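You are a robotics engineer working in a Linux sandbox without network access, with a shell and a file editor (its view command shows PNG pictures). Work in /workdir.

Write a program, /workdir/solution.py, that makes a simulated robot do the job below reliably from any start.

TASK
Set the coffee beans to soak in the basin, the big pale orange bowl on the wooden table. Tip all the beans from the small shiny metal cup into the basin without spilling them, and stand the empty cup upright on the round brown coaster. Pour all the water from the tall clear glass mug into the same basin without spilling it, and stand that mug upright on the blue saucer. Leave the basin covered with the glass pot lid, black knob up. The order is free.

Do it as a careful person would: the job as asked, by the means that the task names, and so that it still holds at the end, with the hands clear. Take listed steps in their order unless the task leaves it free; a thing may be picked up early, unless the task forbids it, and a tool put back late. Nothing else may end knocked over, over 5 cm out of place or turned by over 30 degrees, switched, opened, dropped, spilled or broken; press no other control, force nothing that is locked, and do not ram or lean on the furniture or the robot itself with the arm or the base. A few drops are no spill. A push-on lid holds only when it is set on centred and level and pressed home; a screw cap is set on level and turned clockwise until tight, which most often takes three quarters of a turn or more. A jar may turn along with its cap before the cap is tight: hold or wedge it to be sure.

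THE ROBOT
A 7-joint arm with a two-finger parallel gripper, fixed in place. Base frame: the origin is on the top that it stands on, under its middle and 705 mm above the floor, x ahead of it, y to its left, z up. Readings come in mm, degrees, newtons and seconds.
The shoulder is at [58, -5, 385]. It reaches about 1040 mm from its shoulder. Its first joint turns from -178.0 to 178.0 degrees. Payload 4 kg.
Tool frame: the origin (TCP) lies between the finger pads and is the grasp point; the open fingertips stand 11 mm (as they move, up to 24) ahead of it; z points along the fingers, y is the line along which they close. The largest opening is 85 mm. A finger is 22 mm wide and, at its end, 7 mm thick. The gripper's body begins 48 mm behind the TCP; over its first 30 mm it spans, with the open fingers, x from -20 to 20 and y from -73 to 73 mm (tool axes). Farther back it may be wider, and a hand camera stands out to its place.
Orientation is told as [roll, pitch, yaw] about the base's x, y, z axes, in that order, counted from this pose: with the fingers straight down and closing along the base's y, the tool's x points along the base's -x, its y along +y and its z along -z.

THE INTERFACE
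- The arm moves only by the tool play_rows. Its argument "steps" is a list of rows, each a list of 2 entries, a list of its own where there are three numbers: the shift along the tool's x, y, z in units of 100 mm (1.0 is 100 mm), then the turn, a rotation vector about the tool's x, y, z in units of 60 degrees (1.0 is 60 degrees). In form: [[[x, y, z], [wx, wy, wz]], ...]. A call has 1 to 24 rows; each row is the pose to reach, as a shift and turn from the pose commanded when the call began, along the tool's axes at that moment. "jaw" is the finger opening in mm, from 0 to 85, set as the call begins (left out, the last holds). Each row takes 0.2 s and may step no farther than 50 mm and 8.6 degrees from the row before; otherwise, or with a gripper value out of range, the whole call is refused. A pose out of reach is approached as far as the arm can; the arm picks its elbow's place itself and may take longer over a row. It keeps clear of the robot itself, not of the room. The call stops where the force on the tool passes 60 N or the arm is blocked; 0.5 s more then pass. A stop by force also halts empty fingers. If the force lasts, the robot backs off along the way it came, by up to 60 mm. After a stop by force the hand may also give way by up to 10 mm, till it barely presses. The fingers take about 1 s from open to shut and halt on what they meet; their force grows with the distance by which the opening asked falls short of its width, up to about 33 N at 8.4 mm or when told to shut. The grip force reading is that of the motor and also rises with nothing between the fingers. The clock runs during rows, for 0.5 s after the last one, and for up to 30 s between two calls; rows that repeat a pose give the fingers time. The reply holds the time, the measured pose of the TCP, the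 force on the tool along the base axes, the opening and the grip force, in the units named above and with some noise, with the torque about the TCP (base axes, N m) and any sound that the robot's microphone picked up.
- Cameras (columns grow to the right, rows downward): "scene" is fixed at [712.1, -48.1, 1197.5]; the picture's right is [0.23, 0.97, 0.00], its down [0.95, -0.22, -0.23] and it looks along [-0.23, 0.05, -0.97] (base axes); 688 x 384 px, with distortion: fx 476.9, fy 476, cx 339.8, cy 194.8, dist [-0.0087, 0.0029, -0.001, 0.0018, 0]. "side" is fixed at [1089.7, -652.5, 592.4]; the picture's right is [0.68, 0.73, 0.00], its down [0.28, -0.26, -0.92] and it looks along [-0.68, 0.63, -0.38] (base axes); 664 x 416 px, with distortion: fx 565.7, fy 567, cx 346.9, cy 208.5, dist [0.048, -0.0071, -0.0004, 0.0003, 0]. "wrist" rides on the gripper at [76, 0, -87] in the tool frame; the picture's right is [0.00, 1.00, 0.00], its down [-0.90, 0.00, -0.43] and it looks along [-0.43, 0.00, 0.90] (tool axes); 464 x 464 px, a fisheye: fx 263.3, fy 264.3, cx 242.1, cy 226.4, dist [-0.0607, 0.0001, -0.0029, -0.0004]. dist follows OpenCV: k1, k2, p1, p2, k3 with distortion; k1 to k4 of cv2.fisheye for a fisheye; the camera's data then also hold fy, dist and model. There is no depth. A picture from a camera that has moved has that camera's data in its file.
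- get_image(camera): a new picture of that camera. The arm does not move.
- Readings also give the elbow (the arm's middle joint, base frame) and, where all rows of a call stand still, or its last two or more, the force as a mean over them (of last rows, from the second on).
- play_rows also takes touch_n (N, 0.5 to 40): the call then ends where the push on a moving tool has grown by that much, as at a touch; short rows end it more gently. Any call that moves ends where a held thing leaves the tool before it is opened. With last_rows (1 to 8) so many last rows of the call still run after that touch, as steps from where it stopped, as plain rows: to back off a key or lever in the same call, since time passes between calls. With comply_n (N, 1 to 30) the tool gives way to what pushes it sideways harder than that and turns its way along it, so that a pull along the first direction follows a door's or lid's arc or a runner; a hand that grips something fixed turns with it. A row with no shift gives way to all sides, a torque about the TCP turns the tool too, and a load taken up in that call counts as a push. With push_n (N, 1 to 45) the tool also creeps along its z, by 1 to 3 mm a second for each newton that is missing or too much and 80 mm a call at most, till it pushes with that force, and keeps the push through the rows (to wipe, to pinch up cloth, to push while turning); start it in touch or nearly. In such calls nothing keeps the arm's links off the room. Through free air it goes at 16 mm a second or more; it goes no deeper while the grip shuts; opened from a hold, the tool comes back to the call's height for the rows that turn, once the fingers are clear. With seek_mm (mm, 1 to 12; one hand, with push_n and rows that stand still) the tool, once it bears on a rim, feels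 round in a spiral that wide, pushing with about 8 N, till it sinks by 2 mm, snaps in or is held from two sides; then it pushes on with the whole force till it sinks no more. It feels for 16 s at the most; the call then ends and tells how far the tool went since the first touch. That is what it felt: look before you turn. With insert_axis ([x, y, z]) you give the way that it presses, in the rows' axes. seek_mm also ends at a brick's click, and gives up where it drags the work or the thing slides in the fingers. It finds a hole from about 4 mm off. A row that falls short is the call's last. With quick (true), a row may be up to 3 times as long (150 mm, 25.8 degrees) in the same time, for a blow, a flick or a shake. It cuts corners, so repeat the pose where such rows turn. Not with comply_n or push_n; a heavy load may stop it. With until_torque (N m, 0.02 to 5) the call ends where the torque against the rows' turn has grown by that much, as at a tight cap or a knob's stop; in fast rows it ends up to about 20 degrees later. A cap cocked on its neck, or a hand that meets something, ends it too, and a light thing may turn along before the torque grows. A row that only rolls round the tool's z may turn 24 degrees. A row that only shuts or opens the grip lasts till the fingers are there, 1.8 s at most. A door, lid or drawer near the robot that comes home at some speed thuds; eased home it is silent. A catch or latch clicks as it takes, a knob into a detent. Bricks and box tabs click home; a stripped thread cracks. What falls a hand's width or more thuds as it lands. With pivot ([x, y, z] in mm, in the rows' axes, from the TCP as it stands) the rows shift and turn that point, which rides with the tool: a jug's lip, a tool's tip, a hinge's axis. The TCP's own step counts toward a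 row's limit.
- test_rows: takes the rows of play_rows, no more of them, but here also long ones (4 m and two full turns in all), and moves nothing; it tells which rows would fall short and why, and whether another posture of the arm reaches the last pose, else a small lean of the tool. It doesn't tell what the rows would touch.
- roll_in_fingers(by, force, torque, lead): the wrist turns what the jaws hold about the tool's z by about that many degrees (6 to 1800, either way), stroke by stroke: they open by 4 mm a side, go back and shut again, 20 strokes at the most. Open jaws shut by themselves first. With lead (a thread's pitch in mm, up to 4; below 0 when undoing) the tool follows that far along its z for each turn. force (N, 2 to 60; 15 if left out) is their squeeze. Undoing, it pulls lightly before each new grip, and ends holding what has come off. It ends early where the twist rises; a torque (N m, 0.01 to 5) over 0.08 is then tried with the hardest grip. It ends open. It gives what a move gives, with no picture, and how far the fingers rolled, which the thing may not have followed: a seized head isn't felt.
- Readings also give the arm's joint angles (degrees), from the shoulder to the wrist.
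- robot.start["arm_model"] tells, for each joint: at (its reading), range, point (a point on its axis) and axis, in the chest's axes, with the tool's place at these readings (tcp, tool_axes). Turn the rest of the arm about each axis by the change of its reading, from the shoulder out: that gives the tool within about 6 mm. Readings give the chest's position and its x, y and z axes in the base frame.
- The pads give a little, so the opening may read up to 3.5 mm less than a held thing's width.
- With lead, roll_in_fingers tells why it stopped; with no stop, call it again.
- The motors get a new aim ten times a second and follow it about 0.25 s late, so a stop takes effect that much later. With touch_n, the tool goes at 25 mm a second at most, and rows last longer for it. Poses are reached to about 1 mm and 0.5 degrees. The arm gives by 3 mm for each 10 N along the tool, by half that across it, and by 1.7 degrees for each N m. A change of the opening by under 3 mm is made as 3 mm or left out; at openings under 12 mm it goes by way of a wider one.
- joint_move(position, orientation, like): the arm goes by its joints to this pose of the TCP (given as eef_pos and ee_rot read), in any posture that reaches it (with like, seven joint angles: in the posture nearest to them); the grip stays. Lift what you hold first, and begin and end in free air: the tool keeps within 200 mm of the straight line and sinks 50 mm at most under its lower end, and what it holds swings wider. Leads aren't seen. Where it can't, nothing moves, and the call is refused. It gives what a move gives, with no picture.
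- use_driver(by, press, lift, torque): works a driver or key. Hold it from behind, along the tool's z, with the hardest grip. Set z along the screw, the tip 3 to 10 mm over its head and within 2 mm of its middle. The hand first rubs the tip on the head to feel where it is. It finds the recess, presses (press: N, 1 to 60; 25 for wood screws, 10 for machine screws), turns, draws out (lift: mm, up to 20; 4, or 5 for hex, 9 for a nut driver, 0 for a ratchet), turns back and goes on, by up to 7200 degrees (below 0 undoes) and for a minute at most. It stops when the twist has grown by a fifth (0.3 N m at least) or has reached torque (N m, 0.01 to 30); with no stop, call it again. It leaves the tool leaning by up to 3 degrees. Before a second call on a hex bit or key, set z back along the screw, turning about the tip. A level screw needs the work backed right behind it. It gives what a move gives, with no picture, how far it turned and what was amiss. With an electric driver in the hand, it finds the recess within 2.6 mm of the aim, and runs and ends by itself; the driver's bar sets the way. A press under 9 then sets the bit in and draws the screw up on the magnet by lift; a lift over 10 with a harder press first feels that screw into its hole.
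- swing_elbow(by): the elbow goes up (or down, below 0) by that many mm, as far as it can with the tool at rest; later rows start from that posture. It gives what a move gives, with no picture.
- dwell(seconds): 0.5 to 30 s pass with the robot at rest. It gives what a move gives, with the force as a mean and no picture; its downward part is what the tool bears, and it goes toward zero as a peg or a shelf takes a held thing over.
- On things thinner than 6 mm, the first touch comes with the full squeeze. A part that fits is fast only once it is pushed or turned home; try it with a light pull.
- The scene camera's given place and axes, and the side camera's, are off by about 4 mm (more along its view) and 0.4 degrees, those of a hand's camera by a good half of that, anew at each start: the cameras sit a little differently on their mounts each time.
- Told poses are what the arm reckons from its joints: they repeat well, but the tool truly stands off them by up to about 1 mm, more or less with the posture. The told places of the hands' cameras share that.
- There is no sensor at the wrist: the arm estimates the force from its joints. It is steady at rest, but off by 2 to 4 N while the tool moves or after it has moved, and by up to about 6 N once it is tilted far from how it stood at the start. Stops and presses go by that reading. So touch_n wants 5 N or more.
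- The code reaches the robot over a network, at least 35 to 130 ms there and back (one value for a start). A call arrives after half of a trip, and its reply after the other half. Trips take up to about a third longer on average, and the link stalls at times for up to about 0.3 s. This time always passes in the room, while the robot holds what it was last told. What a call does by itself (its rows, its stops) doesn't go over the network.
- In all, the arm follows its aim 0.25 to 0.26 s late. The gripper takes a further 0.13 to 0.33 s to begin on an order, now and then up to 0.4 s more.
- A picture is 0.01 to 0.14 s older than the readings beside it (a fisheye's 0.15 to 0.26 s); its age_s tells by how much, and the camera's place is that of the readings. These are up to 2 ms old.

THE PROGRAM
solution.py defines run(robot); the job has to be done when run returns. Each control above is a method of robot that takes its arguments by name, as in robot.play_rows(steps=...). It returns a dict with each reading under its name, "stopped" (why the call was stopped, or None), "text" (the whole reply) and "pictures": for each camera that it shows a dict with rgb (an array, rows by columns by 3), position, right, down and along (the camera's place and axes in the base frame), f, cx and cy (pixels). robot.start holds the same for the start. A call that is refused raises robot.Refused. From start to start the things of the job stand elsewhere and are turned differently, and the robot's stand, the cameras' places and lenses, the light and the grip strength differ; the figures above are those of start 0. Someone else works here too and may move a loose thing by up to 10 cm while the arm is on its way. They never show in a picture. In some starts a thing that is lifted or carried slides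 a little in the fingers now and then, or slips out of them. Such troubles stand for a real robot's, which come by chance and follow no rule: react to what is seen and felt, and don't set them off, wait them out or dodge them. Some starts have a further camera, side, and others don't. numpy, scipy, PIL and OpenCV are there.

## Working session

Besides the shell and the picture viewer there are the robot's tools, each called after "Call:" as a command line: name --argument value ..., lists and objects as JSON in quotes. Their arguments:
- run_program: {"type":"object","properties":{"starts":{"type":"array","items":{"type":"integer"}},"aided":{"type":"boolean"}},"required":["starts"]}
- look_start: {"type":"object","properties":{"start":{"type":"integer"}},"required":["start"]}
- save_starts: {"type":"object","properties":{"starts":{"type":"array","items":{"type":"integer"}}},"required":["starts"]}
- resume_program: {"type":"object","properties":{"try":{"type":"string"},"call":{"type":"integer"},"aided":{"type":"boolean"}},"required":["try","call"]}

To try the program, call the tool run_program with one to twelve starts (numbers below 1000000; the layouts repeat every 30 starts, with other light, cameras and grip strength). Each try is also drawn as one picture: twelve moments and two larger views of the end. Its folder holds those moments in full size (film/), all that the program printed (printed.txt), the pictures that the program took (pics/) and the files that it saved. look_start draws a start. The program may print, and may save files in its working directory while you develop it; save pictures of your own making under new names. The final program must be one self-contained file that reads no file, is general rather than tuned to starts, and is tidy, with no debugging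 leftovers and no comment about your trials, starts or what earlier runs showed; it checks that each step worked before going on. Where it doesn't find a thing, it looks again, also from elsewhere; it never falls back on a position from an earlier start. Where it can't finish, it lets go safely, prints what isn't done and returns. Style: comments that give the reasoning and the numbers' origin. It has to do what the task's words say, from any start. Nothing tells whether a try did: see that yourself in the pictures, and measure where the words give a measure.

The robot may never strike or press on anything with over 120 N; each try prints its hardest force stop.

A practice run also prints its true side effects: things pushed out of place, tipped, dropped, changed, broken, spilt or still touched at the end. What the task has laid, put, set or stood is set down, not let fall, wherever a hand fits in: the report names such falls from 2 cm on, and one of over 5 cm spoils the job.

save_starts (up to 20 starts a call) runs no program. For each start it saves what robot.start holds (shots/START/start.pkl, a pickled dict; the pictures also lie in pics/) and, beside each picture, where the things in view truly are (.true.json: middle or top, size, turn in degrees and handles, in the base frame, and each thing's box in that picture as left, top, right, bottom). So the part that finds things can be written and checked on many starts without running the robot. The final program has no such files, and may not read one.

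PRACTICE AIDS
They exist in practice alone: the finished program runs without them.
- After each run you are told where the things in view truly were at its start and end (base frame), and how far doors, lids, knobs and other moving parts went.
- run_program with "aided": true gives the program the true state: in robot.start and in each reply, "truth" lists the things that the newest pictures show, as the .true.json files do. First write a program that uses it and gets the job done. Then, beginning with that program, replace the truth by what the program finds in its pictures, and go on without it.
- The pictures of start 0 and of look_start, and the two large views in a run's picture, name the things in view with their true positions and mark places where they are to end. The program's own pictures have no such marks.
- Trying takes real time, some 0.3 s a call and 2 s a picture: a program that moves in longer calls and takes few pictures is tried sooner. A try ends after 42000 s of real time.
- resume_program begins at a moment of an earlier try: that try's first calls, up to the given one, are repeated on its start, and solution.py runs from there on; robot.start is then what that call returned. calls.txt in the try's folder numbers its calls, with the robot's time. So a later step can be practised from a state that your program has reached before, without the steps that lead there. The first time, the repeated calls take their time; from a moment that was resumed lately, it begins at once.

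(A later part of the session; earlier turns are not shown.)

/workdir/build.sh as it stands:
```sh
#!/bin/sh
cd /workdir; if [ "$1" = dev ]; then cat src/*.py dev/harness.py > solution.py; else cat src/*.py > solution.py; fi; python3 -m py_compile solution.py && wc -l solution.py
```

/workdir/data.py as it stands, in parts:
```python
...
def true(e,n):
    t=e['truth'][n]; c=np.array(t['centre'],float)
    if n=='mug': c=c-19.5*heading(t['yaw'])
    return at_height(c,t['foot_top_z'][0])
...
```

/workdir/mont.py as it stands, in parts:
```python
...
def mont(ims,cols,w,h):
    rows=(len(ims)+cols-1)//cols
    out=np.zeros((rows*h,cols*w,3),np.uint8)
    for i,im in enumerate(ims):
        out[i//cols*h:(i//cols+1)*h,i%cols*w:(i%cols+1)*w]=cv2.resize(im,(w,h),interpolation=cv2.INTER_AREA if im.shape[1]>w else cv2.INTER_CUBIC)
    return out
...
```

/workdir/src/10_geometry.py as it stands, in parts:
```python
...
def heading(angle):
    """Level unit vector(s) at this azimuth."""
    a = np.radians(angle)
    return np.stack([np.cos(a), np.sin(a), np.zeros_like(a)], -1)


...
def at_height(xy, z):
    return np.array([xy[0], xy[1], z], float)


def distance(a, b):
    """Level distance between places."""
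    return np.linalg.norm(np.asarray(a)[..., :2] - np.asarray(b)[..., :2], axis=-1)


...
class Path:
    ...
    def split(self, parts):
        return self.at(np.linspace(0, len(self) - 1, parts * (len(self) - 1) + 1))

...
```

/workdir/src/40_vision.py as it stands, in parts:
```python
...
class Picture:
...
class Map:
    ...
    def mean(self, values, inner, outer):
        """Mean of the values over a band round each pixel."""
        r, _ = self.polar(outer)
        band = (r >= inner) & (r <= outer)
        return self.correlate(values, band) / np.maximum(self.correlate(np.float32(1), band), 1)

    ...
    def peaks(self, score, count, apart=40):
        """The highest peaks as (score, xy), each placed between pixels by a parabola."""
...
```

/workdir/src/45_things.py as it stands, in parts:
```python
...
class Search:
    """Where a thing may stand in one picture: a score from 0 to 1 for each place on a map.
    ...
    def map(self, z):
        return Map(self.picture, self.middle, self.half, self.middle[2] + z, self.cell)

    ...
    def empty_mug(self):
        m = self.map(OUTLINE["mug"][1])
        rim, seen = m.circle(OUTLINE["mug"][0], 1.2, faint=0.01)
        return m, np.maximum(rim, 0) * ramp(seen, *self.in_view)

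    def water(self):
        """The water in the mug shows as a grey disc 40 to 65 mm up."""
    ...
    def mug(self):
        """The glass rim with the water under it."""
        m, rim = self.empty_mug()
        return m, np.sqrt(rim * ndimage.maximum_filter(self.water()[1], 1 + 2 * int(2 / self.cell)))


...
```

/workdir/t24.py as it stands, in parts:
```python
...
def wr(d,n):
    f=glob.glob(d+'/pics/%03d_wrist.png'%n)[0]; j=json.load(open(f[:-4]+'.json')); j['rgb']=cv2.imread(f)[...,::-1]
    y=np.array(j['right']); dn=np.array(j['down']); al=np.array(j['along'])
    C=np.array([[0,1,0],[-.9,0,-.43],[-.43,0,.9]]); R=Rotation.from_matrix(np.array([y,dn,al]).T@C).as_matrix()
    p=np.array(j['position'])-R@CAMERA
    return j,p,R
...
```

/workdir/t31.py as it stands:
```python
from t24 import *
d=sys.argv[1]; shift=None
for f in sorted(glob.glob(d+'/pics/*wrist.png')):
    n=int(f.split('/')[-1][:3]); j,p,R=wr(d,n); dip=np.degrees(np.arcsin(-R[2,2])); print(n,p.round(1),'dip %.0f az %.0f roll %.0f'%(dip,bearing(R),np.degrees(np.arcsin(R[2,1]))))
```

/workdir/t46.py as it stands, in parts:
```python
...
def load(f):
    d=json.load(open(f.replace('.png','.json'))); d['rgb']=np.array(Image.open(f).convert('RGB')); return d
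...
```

```bash
cd /workdir && ./build.sh && head -30 runs/035_start553/printed.txt | cut -c1-220; diff old/solution_031.py solution.py; awk 'length>100' solution.py | wc -l
```

```text
1813 solution.py
   SHOW start [ 421.8 -647.9  197.5] ([421.0, -664.0, 176.0], 1, [100.0, 251.0], -90.0) Grip(name='mug', dip=18, height=76, handle=-30.0, ahead=0.0)
  fit [-19.9   0.6   4.1   1.7] dip 18 height 76 ahead 0
   SHOW checked [ 421.8 -647.9  197.5] ([421.0, -664.0, 175.0], 1, [100.0, 251.0], -90.0) Grip(name='mug', dip=np.float64(18.0), height=np.float64(96.1775435014921), handle=-30.0, ahead=np.float64(2.29765929706608))
    [4] 129.9 play_ touch_down [ 421.7 -647.8  151.4] F[-0.3 -0.5 -6. ] gap 77.2 26.7 rel [ 14.1  -8.3 -21.3] tilt 1 / 0  
    [5] 134.7 play_ touch_down [ 421.7 -648.4  107.7] F[-0.3 -0.3 -6.6] gap 77.2 26.0 rel [ 14.4  -8.5 -21.6] tilt 1 / 0  
    [6] 137.0 play_ touch_down [ 422.6 -647.5   96.8] F[ 1.  -0.7 -4.3] gap 77.2 26.7 rel [ 13.6  -9.2 -21.9] tilt 0 / 1 stopped in row 9: the force on the tool changed by as much as was asked; the commanded pos 
    [7] 138.3 play_ touch_down [ 422.3 -647.4   96.8] F[ 0.8 -0.4 -2.7] gap 77.2 27.2 rel [ 13.8  -8.9 -21.9] tilt 0 / 1 stopped in row 4: the force on the tool changed by as much as was asked; the commanded pos 
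    [8] 140.5 play_ let_go [ 422.3 -647.4   96.7] F[-0.4  0.4  0.2] gap 85.1 0.1  
    [9] 144.1 play_ check_firm [ 416.5 -637.2  235.6] F[-0.9 -0.9 -0.3] gap 85.1 0.0  
Setback: the mug has slid in the fingers.
    [10] 145.4 play_ rise [ 415.8 -637.4  260.3] F[ 0.5 -1.  -1.4] gap 85.1 0.1  
   SHOW end [ 415.8 -637.4  260.3] ([421.0, -663.0, 75.0], 0, [0.0, 150.0], -90.0) None
  GRASP [(4.9, 'mug', 18, 76, -30.0, -62), (5.0, 'mug', 18, 76, -60.0, -32)]
    [13] 151.8 joint <genexpr> [ 415.8 -637.5  214.5] F[ 0.  -1.1  0.9] gap 85.1 0.1  
  search mug locate grasp score 0.84 off [0.8 3.6] err [ 1.6 -0.8]
  handle -92.0 expected -91.91517210008487 err -2
    [15] 154.4 play_ grasp [ 385.3 -574.1  102.1] F[-1.4  0.1 -2.5] gap 85.1 0.1  
  search mug check_still_there grasp score 0.83 off [-1.6 -3.2] err [ 1.  -5.7]
    [17] 158.7 play_ close_on [ 423.2 -646.2   76.8] F[ 0.4 -0.9  0.2] gap 85.1 0.1  
    [18] 161.1 play_ close_on [ 423.1 -646.4   77. ] F[-2.4 -0.6 -0.2] gap 76.3 27.2  
  shifts [-1.9  0.9  0.8] [11.  -2.6  0. ]
    [19] 165.3 play_ pick_up [ 423.9 -645.2  196.3] F[ 0.4 -0.2 -5.3] gap 76.3 26.7 rel [14.4 -8.7 -2.4] tilt 0 / 0  
  fit [-0.8  0.  -2.1  1.7] dip 18 height 76 ahead 0
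    [22] 173.1 play_ pour [ 450.7 -377.4  199.2] F[ 0.1 -3.5 -5. ] gap 76.0 26.4 rel [14.6 -8.4 -5.2] tilt 1 / 0  
    [23] 175.7 play_ confirm [ 345.3 -405.7  229.3] F[-0.4 -0.4 -5.4] gap 76.0 26.9 rel [14.8 -8.5 -5.5] tilt 44 / 45  
  fit [-4.9  2.  -2.4  3. ] dip 18 height 76 ahead 0
  search basin locate confirm score 0.88 off [2.3 0.8] err [2.3 0.8]
    [25] 181.1 play_ confirm [ 450.3 -378.1  199.6] F[-1.1 -1.8 -4.6] gap 76.0 26.0 rel [15.4 -8.2 -5.6] tilt 1 / 0  
    [26] 184.6 play_ pour [ 465.7 -413.   172.7] F[-0.2 -1.2 -5.9] gap 76.0 26.3 rel [14.9 -8.1 -5.1] tilt 49 / 50  
  fit [1.1 2.9 2.5 1. ] dip 18 height 80 ahead 4
1084,1086c1084,1086
<     is searched on a coarse grid round each of the likely grips, `aside` mm to either side; a rim
<     that stands far over the pads has far to sink, so it gets a second grid lower down. Streaks in
<     the glass can outdo the rim on so coarse a grid, so twelve distinct matches are refined.
---
>     is searched on a coarse grid round each of the likely grips, `aside` mm to either side, and on
>     further grids as far down as the rim can sink before the pads lose it. Streaks in the glass
>     can outdo the rim on so coarse a grid, so twelve distinct matches are refined.
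1111c1111
<         score *= lie[:, 2] > 5  # any lower, the pads would not hold it
---
>         score *= lie[:, 2] > -16  # the pads' lowest corners can still hold it so far down
1117,1118c1117,1118
<     seeds = np.array([[*grip.in_tool(z * UP), grip.dip] for grip in grips for z in (top, top - 45)
<                       if z == top or z > grip.height])
---
>     seeds = np.array([[*grip.in_tool(z * UP), grip.dip] for grip in grips
>                       for z in (top, top - 40, top - 75) if z > grip.height - 20])
1427,1428c1427,1431
<             if distance(arm.p, self.where[now.name]) < 5:  # just lifted, so straight down again
<                 self.stand(self.where[now.name], bearing(arm.R))
---
>             place, az = self.where[now.name], bearing(arm.R)
>             if distance(arm.p, place) < 5:  # only lifted, it hangs upright: back down by touch
>                 self.held = then
>                 self.touch_down(place, az)
>                 arm.go(self.let_go(place, az), speed=100)
1590,1593d1592
<     def stand(self, place, az):
<         self.come_down(place, az)
<         self.arm.go(self.let_go(place, az), speed=100)
< 
1605c1604,1605
<                 self.stand(place, az)
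---
>                 self.come_down(place, az)
>                 arm.go(self.let_go(place, az), speed=100)
0
```

```bash
cd /workdir && cp solution.py old/solution_036.py && cp -r src old/src_v9 && grep -c "harness\|truth" solution.py
```

```text
0
```

Call:
run_program --starts '[564,565,566,567,568,569]'

```text
start 564: the program ran to its end; ended at 267 s after 104 calls; force stops 0; side effects: none; picture: runs/036_start564/film.png
truly, at the start (base frame, mm): cup of coffee beans middle [541.0, 50.0, 35.0], turned -5.0 degrees; popcorn bowl middle [438.0, -259.0, 43.0], turned -68.0 degrees; cork coaster middle [306.0, 97.0, 3.0], turned 98.0 degrees; glass mug middle [338.0, -727.0, 75.0], turned -147.0 degrees; saucer middle [137.0, -540.0, 8.0], turned -93.0 degrees; glass pot lid middle [150.0, -300.0, 28.0], turned -90.0 degrees
truly, at the end (base frame, mm): cup of coffee beans middle [306.0, 97.0, 41.0], turned 72.0 degrees; popcorn bowl middle [438.0, -259.0, 43.0], turned -68.0 degrees; cork coaster middle [306.0, 97.0, 3.0], turned 98.0 degrees; glass mug middle [120.0, -538.0, 80.0], turned 171.0 degrees; saucer middle [137.0, -540.0, 8.0], turned -93.0 degrees; glass pot lid middle [438.0, -257.0, 114.0], turned -90.0 degrees
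truly, parts that move: coffee mill drawer slides from 0 (shut) to 75 (open) mm: 0 at the start, 0 to 0 on the way, 0 at the end

start 565: the program ran to its end; ended at 394 s after 179 calls; force stops 1, the hardest at 75 N; side effects: coffee pad was pushed out of place; dripper was pushed out of place; carafe was pushed out of place; picture: runs/036_start565/film.png
truly, at the start (base frame, mm): cup of coffee beans middle [305.0, 274.0, 35.0], turned 75.0 degrees; popcorn bowl middle [640.0, 35.0, 43.0], turned -69.0 degrees; cork coaster middle [210.0, 189.0, 3.0], turned 68.0 degrees; glass mug middle [896.0, -232.0, 75.0], turned -7.0 degrees; saucer middle [583.0, -291.0, 8.0], turned 151.0 degrees; glass pot lid middle [354.0, -141.0, 28.0], turned -45.0 degrees
truly, at the end (base frame, mm): cup of coffee beans middle [211.0, 188.0, 41.0], turned 135.0 degrees; popcorn bowl middle [640.0, 35.0, 43.0], turned -69.0 degrees; cork coaster middle [210.0, 189.0, 3.0], turned 68.0 degrees; glass mug middle [586.0, -309.0, 80.0], turned -78.0 degrees; saucer middle [583.0, -291.0, 8.0], turned 151.0 degrees; glass pot lid middle [641.0, 36.0, 114.0], turned -75.0 degrees
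truly, parts that move: coffee mill crank turns from 0 (shut) to 360 (open) degrees: 0 at the start, 0 to 26.1 on the way, 26.1 at the end; coffee mill drawer slides from 0 (shut) to 75 (open) mm: 0 at the start, 0 to 0 on the way, 0 at the end; kitchen scale tare button slides from 0 (shut) to 2 (open) mm: -0 at the start, -0 to -0 on the way, -0 at the end
Setback: the mug is not where it was.
Setback: the mug is not where it was.
Setback: the mug is not where it was.
Setback: the mug is not where it was.
Setback: the mug is not where it was.
Setback: the mug is not where it was.
Setback: a move fell short (stopped in row 7: the force on the tool passed its limit at 75 N (the readings are from after the stop); the commanded pose is now the measured one).
Setback: the mug is not where it was.

start 566: the program ran to its end; ended at 227 s after 99 calls; force stops 0; side effects: none; picture: runs/036_start566/film.png
truly, at the start (base frame, mm): cup of coffee beans middle [692.0, 163.0, 35.0], turned -73.0 degrees; popcorn bowl middle [518.0, -135.0, 43.0], turned 79.0 degrees; cork coaster middle [488.0, 202.0, 3.0], turned 79.0 degrees; glass mug middle [230.0, -472.0, 75.0], turned -54.0 degrees; saucer middle [102.0, -239.0, 8.0], turned 155.0 degrees; glass pot lid middle [283.0, 71.0, 28.0], turned -135.0 degrees
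truly, at the end (base frame, mm): cup of coffee beans middle [488.0, 204.0, 41.0], turned -148.0 degrees; popcorn bowl middle [518.0, -135.0, 43.0], turned 79.0 degrees; cork coaster middle [488.0, 202.0, 3.0], turned 79.0 degrees; glass mug middle [93.0, -253.0, 80.0], turned -119.0 degrees; saucer middle [102.0, -239.0, 8.0], turned 155.0 degrees; glass pot lid middle [518.0, -135.0, 114.0], turned -120.0 degrees
truly, parts that move: coffee mill drawer slides from 0 (shut) to 75 (open) mm: 0 at the start, 0 to 0 on the way, 0 at the end

start 567: the program ran to its end; ended at 243 s after 102 calls; force stops 0; side effects: none; picture: runs/036_start567/film.png
truly, at the start (base frame, mm): cup of coffee beans middle [400.0, 206.0, 35.0], turned 23.0 degrees; popcorn bowl middle [474.0, -210.0, 43.0], turned -77.0 degrees; cork coaster middle [228.0, 81.0, 3.0], turned 55.0 degrees; glass mug middle [529.0, -504.0, 75.0], turned -82.0 degrees; saucer middle [317.0, -586.0, 8.0], turned -139.0 degrees; glass pot lid middle [27.0, -309.0, 28.0], turned 92.0 degrees
truly, at the end (base frame, mm): cup of coffee beans middle [230.0, 80.0, 41.0], turned 113.0 degrees; popcorn bowl middle [474.0, -210.0, 43.0], turned -77.0 degrees; cork coaster middle [228.0, 81.0, 3.0], turned 55.0 degrees; glass mug middle [318.0, -607.0, 80.0], turned -90.0 degrees; saucer middle [317.0, -586.0, 8.0], turned -139.0 degrees; glass pot lid middle [473.0, -210.0, 114.0], turned 92.0 degrees
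truly, parts that move: coffee mill drawer slides from 0 (shut) to 75 (open) mm: 0 at the start, 0 to 0 on the way, 0 at the end

start 568: the program ran to its end; ended at 297 s after 116 calls; force stops 0; side effects: none; picture: runs/036_start568/film.png
truly, at the start (base frame, mm): cup of coffee beans middle [317.0, 9.0, 35.0], turned -119.0 degrees; popcorn bowl middle [470.0, -466.0, 43.0], turned 96.0 degrees; cork coaster middle [399.0, -141.0, 3.0], turned 45.0 degrees; glass mug middle [508.0, -659.0, 75.0], turned 119.0 degrees; saucer middle [245.0, -669.0, 8.0], turned 12.0 degrees; glass pot lid middle [150.0, -350.0, 28.0], turned -90.0 degrees
truly, at the end (base frame, mm): cup of coffee beans middle [398.0, -139.0, 41.0], turned -141.0 degrees; popcorn bowl middle [470.0, -466.0, 43.0], turned 96.0 degrees; cork coaster middle [399.0, -141.0, 3.0], turned 45.0 degrees; glass mug middle [255.0, -685.0, 80.0], turned -50.0 degrees; saucer middle [245.0, -669.0, 8.0], turned 12.0 degrees; glass pot lid middle [469.0, -465.0, 114.0], turned -106.0 degrees
truly, parts that move: coffee mill drawer slides from 0 (shut) to 75 (open) mm: 0 at the start, 0 to 0 on the way, 0 at the end

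start 569: the program ran to its end; ended at 243 s after 99 calls; force stops 0; side effects: none; picture: runs/036_start569/film.png
truly, at the start (base frame, mm): cup of coffee beans middle [502.0, 181.0, 35.0], turned -115.0 degrees; popcorn bowl middle [663.0, 14.0, 43.0], turned 40.0 degrees; cork coaster middle [172.0, 278.0, 3.0], turned -100.0 degrees; glass mug middle [917.0, -253.0, 75.0], turned -39.0 degrees; saucer middle [506.0, -143.0, 8.0], turned -178.0 degrees; glass pot lid middle [322.0, 58.0, 28.0], turned 65.0 degrees
truly, at the end (base frame, mm): cup of coffee beans middle [170.0, 277.0, 41.0], turned -7.0 degrees; popcorn bowl middle [663.0, 14.0, 43.0], turned 40.0 degrees; cork coaster middle [172.0, 278.0, 3.0], turned -100.0 degrees; glass mug middle [515.0, -127.0, 80.0], turned 61.0 degrees; saucer middle [506.0, -143.0, 8.0], turned -178.0 degrees; glass pot lid middle [661.0, 13.0, 114.0], turned 110.0 degrees
truly, parts that move: coffee mill drawer slides from 0 (shut) to 75 (open) mm: 0 at the start, 0 to 0 on the way, 0 at the end; coffee mill crank turns from 0 (shut) to 360 (open) degrees: 0 at the start, 0 to 0 on the way, 0 at the end
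```

```bash
cd /workdir && ls runs/036_start565 runs/036_start565/pics | tr '\n' ' ' | sed 's/[0-9]*_[a-z]*\.json //g'; echo; python3 t31.py runs/036_start565; cat runs/036_start565/calls.txt | tr '\n' ';' | cut -c1-5000
```

```text
runs/036_start565: calls.txt film film.png pics printed.txt solution.py  runs/036_start565/pics: 000_scene.png 000_side.png 000_wrist.png 001_scene.png 005_wrist.png 007_wrist.png 011_wrist.png 013_wrist.png 017_wrist.png 020_wrist.png 025_wrist.png 029_wrist.png 036_wrist.png 043_wrist.png 047_wrist.png 052_wrist.png 055_wrist.png 056_scene.png 060_wrist.png 062_scene.png 064_wrist.png 066_wrist.png 069_wrist.png 071_scene.png 073_wrist.png 075_wrist.png 078_wrist.png 080_scene.png 084_scene.png 086_wrist.png 088_wrist.png 091_wrist.png 093_scene.png 097_scene.png 099_wrist.png 101_wrist.png 104_wrist.png 106_scene.png 109_scene.png 111_wrist.png 113_wrist.png 116_wrist.png 118_scene.png 121_scene.png 123_wrist.png 125_wrist.png 126_scene.png 128_wrist.png 132_scene.png 134_wrist.png 136_scene.png 139_scene.png 142_wrist.png 145_wrist.png 147_wrist.png 151_wrist.png 156_wrist.png 160_wrist.png 164_wrist.png 170_wrist.png 174_wrist.png 178_wrist.png 180_wrist.png 181_scene.png 186_wrist.png 189_wrist.png 193_wrist.png 196_wrist.png 198_wrist.png 204_wrist.png 206_wrist.png 207_scene.png 
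0 [451.9 117.1 385.9] dip 90 az 180 roll -0
5 [-192.5  280.   320.6] dip 65 az 210 roll 0
7 [-249.3  294.6  320.5] dip 65 az 210 roll 0
11 [313.9 255.4 136.7] dip 45 az 135 roll -0
13 [354.5 227.6  92.5] dip 35 az 135 roll 0
17 [306.  275.6  44.1] dip 35 az 135 roll -0
20 [305.1 275.5 165. ] dip 35 az 135 roll 0
25 [636.  -37.6 197.8] dip 80 az 90 roll 0
29 [638.  -30.4 171.9] dip 85 az 90 roll -0
36 [638.5   9.1 180. ] dip 15 az 90 roll -0
43 [289.3 211.4 195.5] dip 80 az 195 roll 0
47 [211.2 188.4  79.1] dip 35 az 195 roll 0
52 [277.8 207.2  98.7] dip 34 az 195 roll 0
55 [222.7 190.7 142.7] dip 45 az 195 roll -0
60 [-280.7  262.9  216.9] dip 45 az 214 roll 0
64 [-192.8  293.3  320.4] dip 65 az 210 roll 0
66 [-249.6  289.7  320.1] dip 65 az 210 roll 0
69 [-280.6  272.   216.3] dip 45 az 212 roll 0
73 [-192.6  293.5  320.8] dip 65 az 210 roll 0
75 [-250.1  290.5  320.8] dip 65 az 210 roll 0
78 [-282.   272.9  216.5] dip 45 az 220 roll 0
86 [-193.3  293.   320.8] dip 65 az 210 roll -0
88 [-250.8  290.1  320.5] dip 65 az 210 roll -0
91 [-282.3  273.5  216.6] dip 45 az 220 roll 0
99 [-193.1  293.3  321.2] dip 65 az 210 roll 0
101 [-251.1  292.5  320.4] dip 65 az 210 roll 0
104 [-271.6  269.4  218. ] dip 45 az 244 roll -0
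111 [-193.7  293.2  320.3] dip 65 az 210 roll 0
113 [-250.1  290.9  320.3] dip 65 az 210 roll -0
116 [-273.5  266.4  218. ] dip 45 az 248 roll -0
123 [-192.8  293.5  320.6] dip 65 az 210 roll -0
125 [-249.3  290.1  320.9] dip 65 az 210 roll -0
128 [-286.4  278.4  216.7] dip 45 az 244 roll -0
134 [-271.2  256.8  216.5] dip 45 az 240 roll -0
142 [ 821.  -228.1  320.7] dip 65 az 0 roll -0
145 [ 865.8 -222.   216.3] dip 45 az -18 roll 0
147 [ 802.8 -203.   120.3] dip 18 az -18 roll -0
151 [ 869.2 -223.   213.6] dip 18 az -18 roll 0
156 [572.4 151.4 247. ] dip 63 az -60 roll 0
160 [642.5 129.3 183.8] dip 34 az -41 roll -41
164 [642.6  90.7 163.2] dip 15 az 229 roll -49
170 [ 578.7 -129.3  244.6] dip 63 az -90 roll 0
174 [ 583.3 -290.7  127.9] dip 18 az 270 roll 0
178 [ 583.1 -209.3  124.9] dip 18 az -90 roll 0
180 [ 582.6 -278.3  221.8] dip 44 az 270 roll 0
186 [ 378.2 -183.1  126.5] dip 65 az 120 roll -0
189 [ 370.8 -171.2  136.3] dip 65 az 120 roll -0
193 [ 352.4 -141.   179.2] dip 65 az 120 roll -0
196 [643.7  34.  227.9] dip 65 az 90 roll -0
198 [639.2  37.2 174.7] dip 65 az 90 roll -0
204 [640.6 -13.9 212.6] dip 65 az 90 roll -0
206 [ 539.2 -315.2  320.6] dip 65 az 30 roll 0
1 0.1 s get_image;2 6.3 s joint_move;3 9.1 s joint_move;4 9.2 s get_image;5 10.7 s joint_move;6 10.8 s get_image;7 18.3 s joint_move;8 21.1 s joint_move;9 21.2 s get_image;10 22.8 s play_rows;11 22.9 s get_image;12 27.2 s play_rows;13 30.0 s play_rows;14 30.1 s get_image;15 36.6 s play_rows;16 36.7 s get_image;17 38.0 s test_rows;18 41.8 s play_rows;19 44.4 s play_rows;20 44.5 s get_image;21 48.1 s play_rows;22 51.7 s play_rows;23 51.8 s get_image;24 57.2 s play_rows;25 61.6 s play_rows;26 66.0 s play_rows;27 68.1 s dwell;28 68.2 s get_image;29 73.6 s play_rows;30 73.8 s test_rows;31 78.4 s play_rows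;32 81.0 s play_rows;33 81.1 s get_image;34 84.8 s play_rows;35 86.8 s play_rows;36 86.9 s get_image;37 91.9 s play_rows;38 94.5 s play_rows;39 96.7 s play_rows;40 96.8 s get_image;41 98.7 s play_rows;42 98.8 s get_image;43 99.0 s get_image;44 103.9 s joint_move;45 106.5 s joint_move;46 106.6 s get_image;47 108.1 s play_rows;48 108.2 s get_image;49 112.0 s joint_move;50 112.1 s get_image;51 113.6 s joint_move;52 113.7 s get_image;53 118.6 s joint_move;54 118.7 s get_image;55 120.2 s play_rows;56 120.3 s get_image;57 124.2 s joint_move;58 124.3 s get_image;59 125.8 s joint_move;60 125.9 s get_image;61 132.5 s joint_move;62 132.7 s get_image;63 134.2 s play_rows;64 134.3 s get_image;65 137.7 s play_rows;66 142.9 s play_rows;67 143.1 s get_image;68 148.0 s joint_move;69 148.1 s get_image;70 149.6 s joint_move;71 149.7 s get_image;72 156.3 s joint_move;73 156.4 s get_image;74 157.9 s play_rows;75 158.1 s get_image;76 161.3 s play_rows;77 166.5 s play_rows;78 166.6 s get_image;79 171.7 s joint_move;80 171.8 s get_image;81 173.2 s joint_move;82 173.4 s get_image;83 180.4 s joint_move;84 180.5 s get_image;85 182.0 s play_rows;86 182.1 s get_image;87 185.4 s play_rows;88 190.5 s play_rows;89 190.6 s get_image;90 195.4 s joint_move;91 195.6 s get_image;92 197.1 s joint_move;93 197.2 s get_image;94 202.2 s joint_move;95 202.3 s get_image;96 203.8 s play_rows;97 203.9 s get_image;98 207.3 s play_rows;99 212.3 s play_rows;100 212.5 s get_image;101 217.1 s joint_move;102 217.2 s get_image;103 218.7 s joint_move;104 218.8 s get_image;105 219.1 s get_image;106 224.1 s joint_move;107 224.2 s get_image;108 226.4 s play_rows;109 228.6 s play_rows;110 230.4 s play_rows;111 230.5 s get_image;112 235.4 s joint_move;113 235.5 s get_image;114 237.0 s play_rows;115 237.1 s get_image;116 240.2 s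 play_rows;117 245.3 s play_rows;118 245.4 s get_image;119 250.9 s joint_move;120 254.1 s joint_move;121 254.2 s get_image;122 261.7 s joint_move;123 261.8 s get_image;124 264.1 s play_rows;125 264.2 s get_image;126 268.5 s play_rows;127 270.9 s play_rows;128 275.3 s play_rows;129 275.4 s get_image;130 278.2 s test_rows;131 281.6 s play_rows;132 284.4 s play_rows;133 284.5 s get_image;134 289.9 s play_rows;135 293.5 s play_rows;136 293.6 s get_image;137 301.3 s play_rows;138 306.7 s play_rows;139 308.8 s dwell;140 308.9 s get_image;141 316.6 s play_rows;142 316.7 s test_rows;143 320.3 s play_rows;144 322.9 s play_rows;145 323.0 s get_image;146 328.2 s play_rows;147 330.2 s play_rows;148 330.3 s get_image;149 336.7 s play_rows;150 339.1 s play_rows;151 341.3 s play_rows;152 341.4 s get_image;153 343.9 s play_rows;154 344.0 s get_image;155 344.1 s get_image;156 349.4 s joint_move;157 353.5 s joint_move;158 357.7 s joint_move;159 361.8 s joint_move;160 361.9 s get_image;161 363.2 s play_rows;162 363.4 s get_image;163 367.7 s play_rows;164 370.5 s play_rows;165 374.7 s play_rows;166 374.8 s get_image;167 375.0 s test_rows;168 378.4 s play_rows;169 378.5 s get_image;170 380.4 s play_rows;171 380.5 s get_image;172 384.5 s play_rows;173 387.4 s play_rows;174 389.6 s play_rows;175 390.8 s play_rows;176 390.9 s get_image;177 393.4 s joint_move;178 393.5 s get_image;179 393.7 s get_image;
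```

View /workdir/runs/036_start565/film.png

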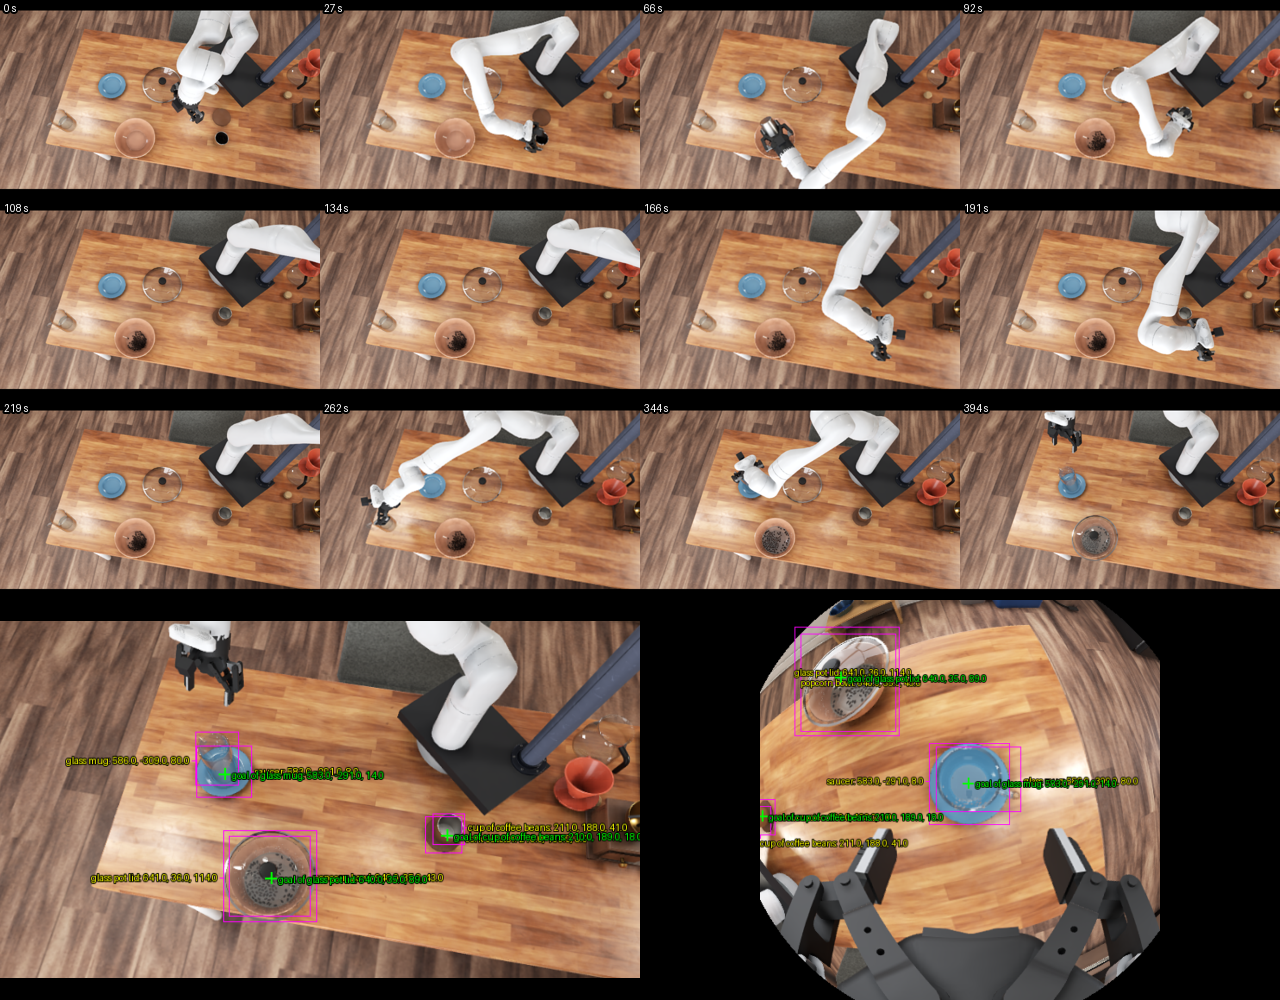

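```bash
cd /workdir; ls -ld --time-style=full-iso runs/036_start*/film.png runs/035_start553/film.png runs/033_start*/film.png | cut -c30-; cat > t51.py <<'EOF'
from t24 import *
d='runs/036_start565'; ims=[]
for n in (5,7,60,64,66,69,78,128,134,142):
    im=cv2.imread(d+'/pics/%03d_wrist.png'%n); cv2.putText(im,str(n),(3,24),0,.8,(0,255,255),2); ims.append(cv2.resize(im,(380,380),interpolation=cv2.INTER_AREA))
top=mont(ims,5,380,380); sc=cv2.resize(cv2.imread(d+'/pics/001_scene.png'),None,fx=1.38,fy=1.38,interpolation=cv2.INTER_CUBIC); sc2=cv2.resize(cv2.imread(d+'/pics/062_scene.png'),None,fx=1.38,fy=1.38,interpolation=cv2.INTER_CUBIC)
row=np.hstack([sc,sc2]); row=np.pad(row,((0,0),(0,top.shape[1]-row.shape[1]),(0,0)))
cv2.imwrite('v/t.png',np.vstack([top,row]))
EOF
python3 t51.py
```

```text
233 1970-01-01 00:00:00.000000000 +0000 runs/033_start547/film.png
313 1970-01-01 00:00:00.000000000 +0000 runs/033_start553/film.png
527 1970-01-01 00:00:00.000000000 +0000 runs/035_start553/film.png
681 1970-01-01 00:00:00.000000000 +0000 runs/036_start564/film.png
318 1970-01-01 00:00:00.000000000 +0000 runs/036_start565/film.png
023 1970-01-01 00:00:00.000000000 +0000 runs/036_start566/film.png
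725 1970-01-01 00:00:00.000000000 +0000 runs/036_start567/film.png
118 1970-01-01 00:00:00.000000000 +0000 runs/036_start568/film.png
491 1970-01-01 00:00:00.000000000 +0000 runs/036_start569/film.png
```

View /workdir/v/t.png

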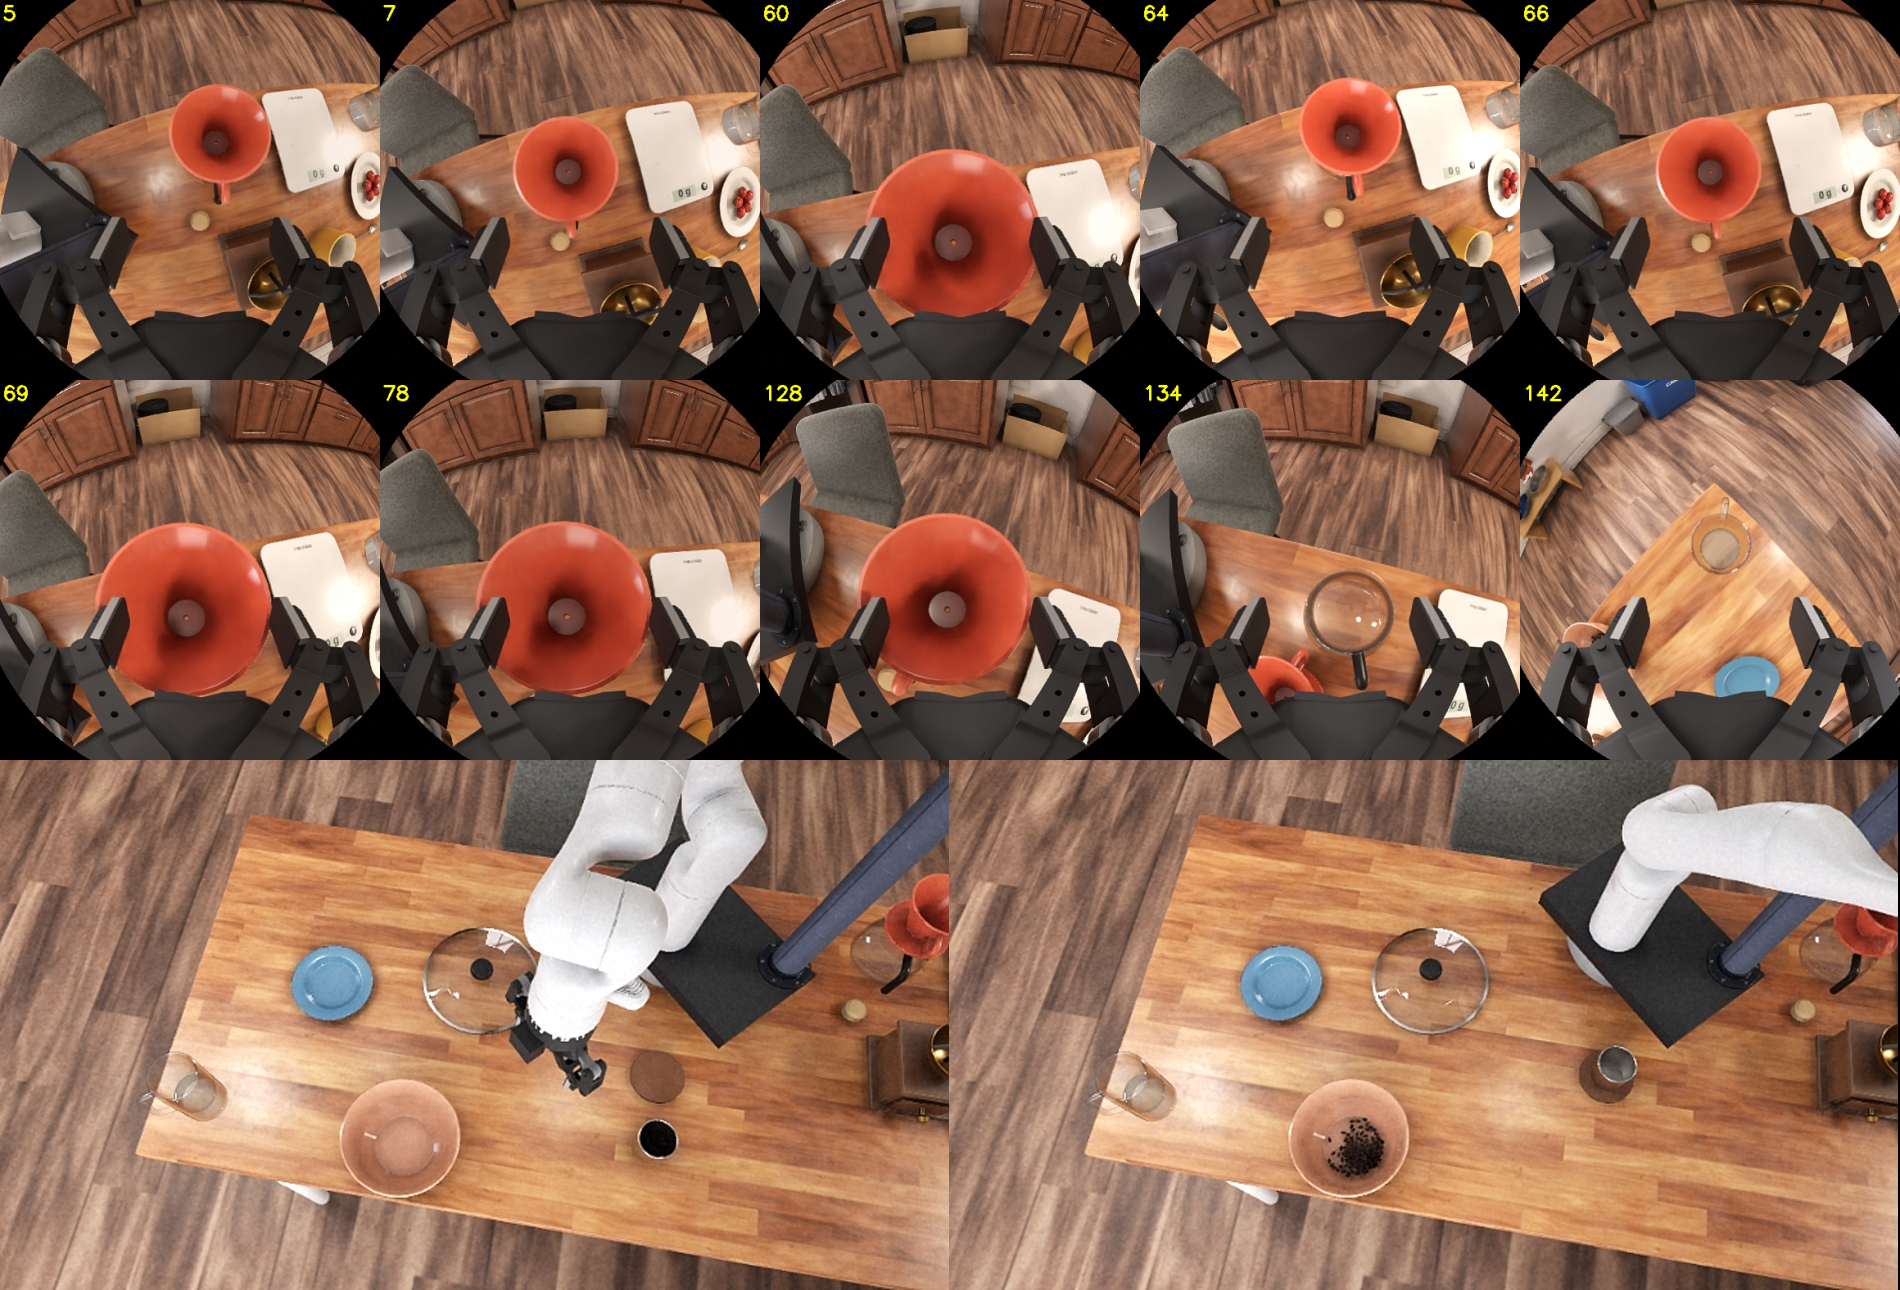

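```bash
cd /workdir && ls shots | wc -l; ls shots | tr '\n' ' '; cat > t52.py <<'EOF'
from t24 import *
d='runs/036_start565'
def P(n,cam):
    f=d+'/pics/%03d_%s.png'%(n,cam); j=json.load(open(f[:-4]+'.json')); j['rgb']=cv2.imread(f)[...,::-1]; return Picture(j)
def report(pic,mid,half,whole):
    s=Search(pic,np.array(mid,float),half,whole); m,sc=s.mug(); rim=s.empty_mug()[1]; w=s.water()[1]
    for v,xy in m.peaks(sc,2):
        i=np.unravel_index(distance(m.xy,xy).argmin(),sc.shape); mm=s.map(51)
        print('   %.2f'%v,xy,'rim %.2f water %.2f'%(rim[i],ndimage.maximum_filter(w,3)[i]),'in l,b,g',[round(float(mm.mean(a,0,30)[i]),2) for a in (mm.light,mm.blue,mm.green)],'around',[round(float(mm.mean(a,41,57)[i]),2) for a in (mm.light,mm.blue,mm.green)])
for n in (1,62,139):
    print('scene',n); report(P(n,'scene'),(58,-5,0),1100,True)
for n in (5,7,60,69,128,134): print('wrist',n); report(P(n,'wrist'),(-280,270,0),186,False)
for n in (142,145): print('wrist',n); report(P(n,'wrist'),(880,-230,0),186,False)
EOF
time python3 t52.py
```

```text
100
0 1 10 11 12 13 14 15 16 17 18 19 2 20 21 22 23 24 25 26 27 28 29 3 30 31 32 33 34 35 36 37 38 39 4 40 41 42 43 44 45 46 47 48 49 5 50 51 52 53 54 55 56 57 58 59 6 60 61 62 63 64 65 66 67 68 69 7 70 71 72 73 74 75 76 77 78 79 8 80 81 82 83 84 85 86 87 88 89 9 90 91 92 93 94 95 96 97 98 99 scene 1
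   0.54 [640.4  45.1] rim 0.66 water 0.51 in l,b,g [5.18, -0.46, -0.06] around [5.04, -0.53, -0.07]
   0.50 [-236.4  252.4] rim 0.51 water 0.49 in l,b,g [4.84, -0.52, -0.04] around [4.55, -0.6, -0.07]
scene 62
   0.46 [243.7 186. ] rim 0.60 water 0.38 in l,b,g [4.6, -0.46, -0.04] around [4.85, -0.5, -0.01]
   0.46 [-238.8  254.8] rim 0.48 water 0.46 in l,b,g [4.82, -0.51, -0.05] around [4.57, -0.61, -0.07]
scene 139
   0.41 [ 872.4 -241.1] rim 0.44 water 0.42 in l,b,g [5.19, -0.27, -0.01] around [5.36, -0.32, -0.01]
   0.39 [644.3  79.3] rim 0.50 water 0.33 in l,b,g [4.28, -0.44, -0.07] around [4.72, -0.55, -0.05]
wrist 5
   0.77 [-294.   261.7] rim 0.77 water 0.78 in l,b,g [4.25, -0.87, -0.26] around [4.57, -1.18, -0.29]
   0.56 [-199.6  214.2] rim 0.56 water 0.56 in l,b,g [5.23, -0.32, -0.02] around [4.96, -0.63, -0.08]
wrist 7
   0.84 [-286.2  258.8] rim 0.82 water 0.85 in l,b,g [4.36, -0.77, -0.23] around [4.6, -1.2, -0.3]
   0.38 [-161.9  438.2] rim 0.55 water 0.26 in l,b,g [4.35, -0.57, -0.06] around [4.3, -0.65, -0.06]
wrist 60
   0.69 [-285.8  255.7] rim 0.60 water 0.79 in l,b,g [4.38, -0.71, -0.21] around [4.4, -1.21, -0.33]
   0.52 [-123.1  209.9] rim 0.56 water 0.48 in l,b,g [4.55, -0.09, -0.01] around [4.53, -0.32, -0.04]
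wrist 69
   0.70 [-279.3  252.4] rim 0.70 water 0.70 in l,b,g [4.37, -0.75, -0.23] around [4.44, -1.2, -0.32]
   0.52 [-125.5  212.7] rim 0.59 water 0.47 in l,b,g [4.56, -0.09, -0.01] around [4.54, -0.34, -0.04]
wrist 128
   0.74 [-285.1  253.8] rim 0.75 water 0.73 in l,b,g [4.49, -0.69, -0.2] around [4.35, -1.19, -0.33]
   0.38 [-117.5  265.8] rim 0.44 water 0.32 in l,b,g [4.23, -0.09, -0.01] around [4.43, -0.38, -0.03]
wrist 134
   0.47 [-106.6  278.2] rim 0.44 water 0.49 in l,b,g [4.37, -0.11, -0.02] around [4.33, -0.45, -0.11]
   0.44 [-104.6  234.2] rim 0.46 water 0.43 in l,b,g [4.29, -0.09, -0.01] around [4.46, -0.46, -0.08]
wrist 142
   0.82 [ 878.  -228.5] rim 0.74 water 0.90 in l,b,g [5.23, -0.33, -0.01] around [5.11, -0.68, 0.01]
   0.31 [854.  -63.9] rim 0.44 water 0.22 in l,b,g [5.25, -0.47, -0.01] around [5.22, -0.58, 0.01]
wrist 145
   0.86 [ 878.3 -229.7] rim 0.78 water 0.95 in l,b,g [5.28, -0.32, -0.01] around [5.11, -0.72, 0.02]
   0.50 [ 727.7 -321.7] rim 0.53 water 0.47 in l,b,g [4.65, -0.05, -0.02] around [4.75, -0.28, -0.01]
real	0m12.574s
user	0m12.217s
sys	0m0.615s
```

```bash
cd /workdir && ls shots/0 shots/0/pics; cat > t53.py <<'EOF'
from t24 import *
def layout(k):
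    for f in glob.glob('shots/%d/pics/*scene*.true.json'%(k%30))+glob.glob('shots/%d/*scene*.true.json'%(k%30)):
        T=json.load(open(f)); T=T if isinstance(T,list) else T.get('things',T)
        for t in T:
            if t['name']=='glass mug': return at_height(np.array(t['centre'])-19.5*heading(t['yaw']),0)
def P(f):
    j=json.load(open(f[:-4]+'.json')); j['rgb']=cv2.imread(f)[...,::-1]; return Picture(j)
def colours(pic,place):
    s=Search(pic,place,90); m,sc=s.mug(); sc=sc*(distance(m.xy,place)<28); i=np.unravel_index(sc.argmax(),sc.shape); mm=s.map(51)
    return [sc.max()]+[float(mm.mean(a,0,30)[i]) for a in (mm.light,mm.blue,mm.green)]+[float(mm.mean(a,41,57)[i]) for a in (mm.light,mm.blue,mm.green)]
if __name__=='__main__':
    S,W=[],[]; seen=set()
    for d in sorted(glob.glob('runs/*'))+sorted(glob.glob('shots/*')):
        k=int(d.split('start')[-1].split('/')[-1]); place=layout(k)
        if place is None: continue
        f=d+'/pics/000_scene.png'
        if os.path.exists(f) and k not in seen: seen.add(k); S.append([k]+colours(P(f),place))
        for f in sorted(glob.glob(d+'/pics/*wrist.png')):
            pos=np.array(json.load(open(f[:-4]+'.json'))['position'])
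            if distance(pos,place)<125 and pos[2]>290:
                c=colours(P(f),place)
                if c[0]>.6: W.append([k]+c)
    np.set_printoptions(precision=2)
    for A in (np.array(S),np.array(W)):
        A=A[A[:,1]>.25]; print(len(A),'score l b g | l b g'); print(np.percentile(A[:,1:],[0,1,5,50,95,99,100],axis=0)); print('green diff',np.percentile(A[:,4]-A[:,7],[0,1,50,99,100])); print(A[A[:,4].argsort()[:4]])
EOF
time python3 t53.py
```

```text
shots/0:
pics
start.pkl

shots/0/pics:
000_scene.json
000_scene.png
000_scene.true.json
000_side.json
000_side.png
000_side.true.json
000_wrist.json
000_wrist.png
000_wrist.true.json
200 score l b g | l b g
[[ 0.3   4.83 -0.55 -0.04  4.9  -0.7  -0.03]
 [ 0.37  4.89 -0.53 -0.03  4.93 -0.69 -0.02]
 [ 0.43  4.94 -0.49 -0.03  5.01 -0.67 -0.02]
 [ 0.61  5.1  -0.35 -0.01  5.14 -0.54  0.01]
 [ 0.78  5.3  -0.21  0.01  5.36 -0.32  0.03]
 [ 0.82  5.39 -0.13  0.01  5.41 -0.28  0.04]
 [ 0.82  5.55 -0.05  0.02  5.42 -0.25  0.04]]
green diff [-0.05 -0.04 -0.01  0.01  0.01]
[[500.     0.71   5.15  -0.22  -0.04   5.19  -0.52  -0.  ]
 [ 62.     0.42   5.1   -0.23  -0.04   5.26  -0.4    0.01]
 [320.     0.72   5.05  -0.31  -0.03   5.1   -0.57   0.  ]
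 [136.     0.61   5.04  -0.51  -0.03   5.15  -0.7    0.  ]]
435 score l b g | l b g
[[ 0.6   4.95 -0.42 -0.05  4.86 -0.74 -0.03]
 [ 0.61  5.04 -0.38 -0.04  4.94 -0.72 -0.01]
 [ 0.73  5.1  -0.35 -0.03  5.   -0.67 -0.01]
 [ 0.85  5.25 -0.24 -0.01  5.13 -0.59  0.02]
 [ 0.89  5.4  -0.16  0.01  5.28 -0.48  0.04]
 [ 0.9   5.47 -0.13  0.02  5.33 -0.42  0.05]
 [ 0.92  5.56 -0.1   0.03  5.41 -0.36  0.07]]
green diff [-0.06 -0.05 -0.03 -0.01  0.01]
[[490.     0.85   5.33  -0.33  -0.05   5.2   -0.64  -0.02]
 [490.     0.85   5.24  -0.32  -0.05   5.1   -0.65  -0.03]
 [ 62.     0.85   5.28  -0.27  -0.04   5.2   -0.59  -0.  ]
 [ 62.     0.85   5.32  -0.29  -0.04   5.2   -0.64   0.  ]]
real	0m55.859s
user	0m49.220s
sys	0m1.800s
```

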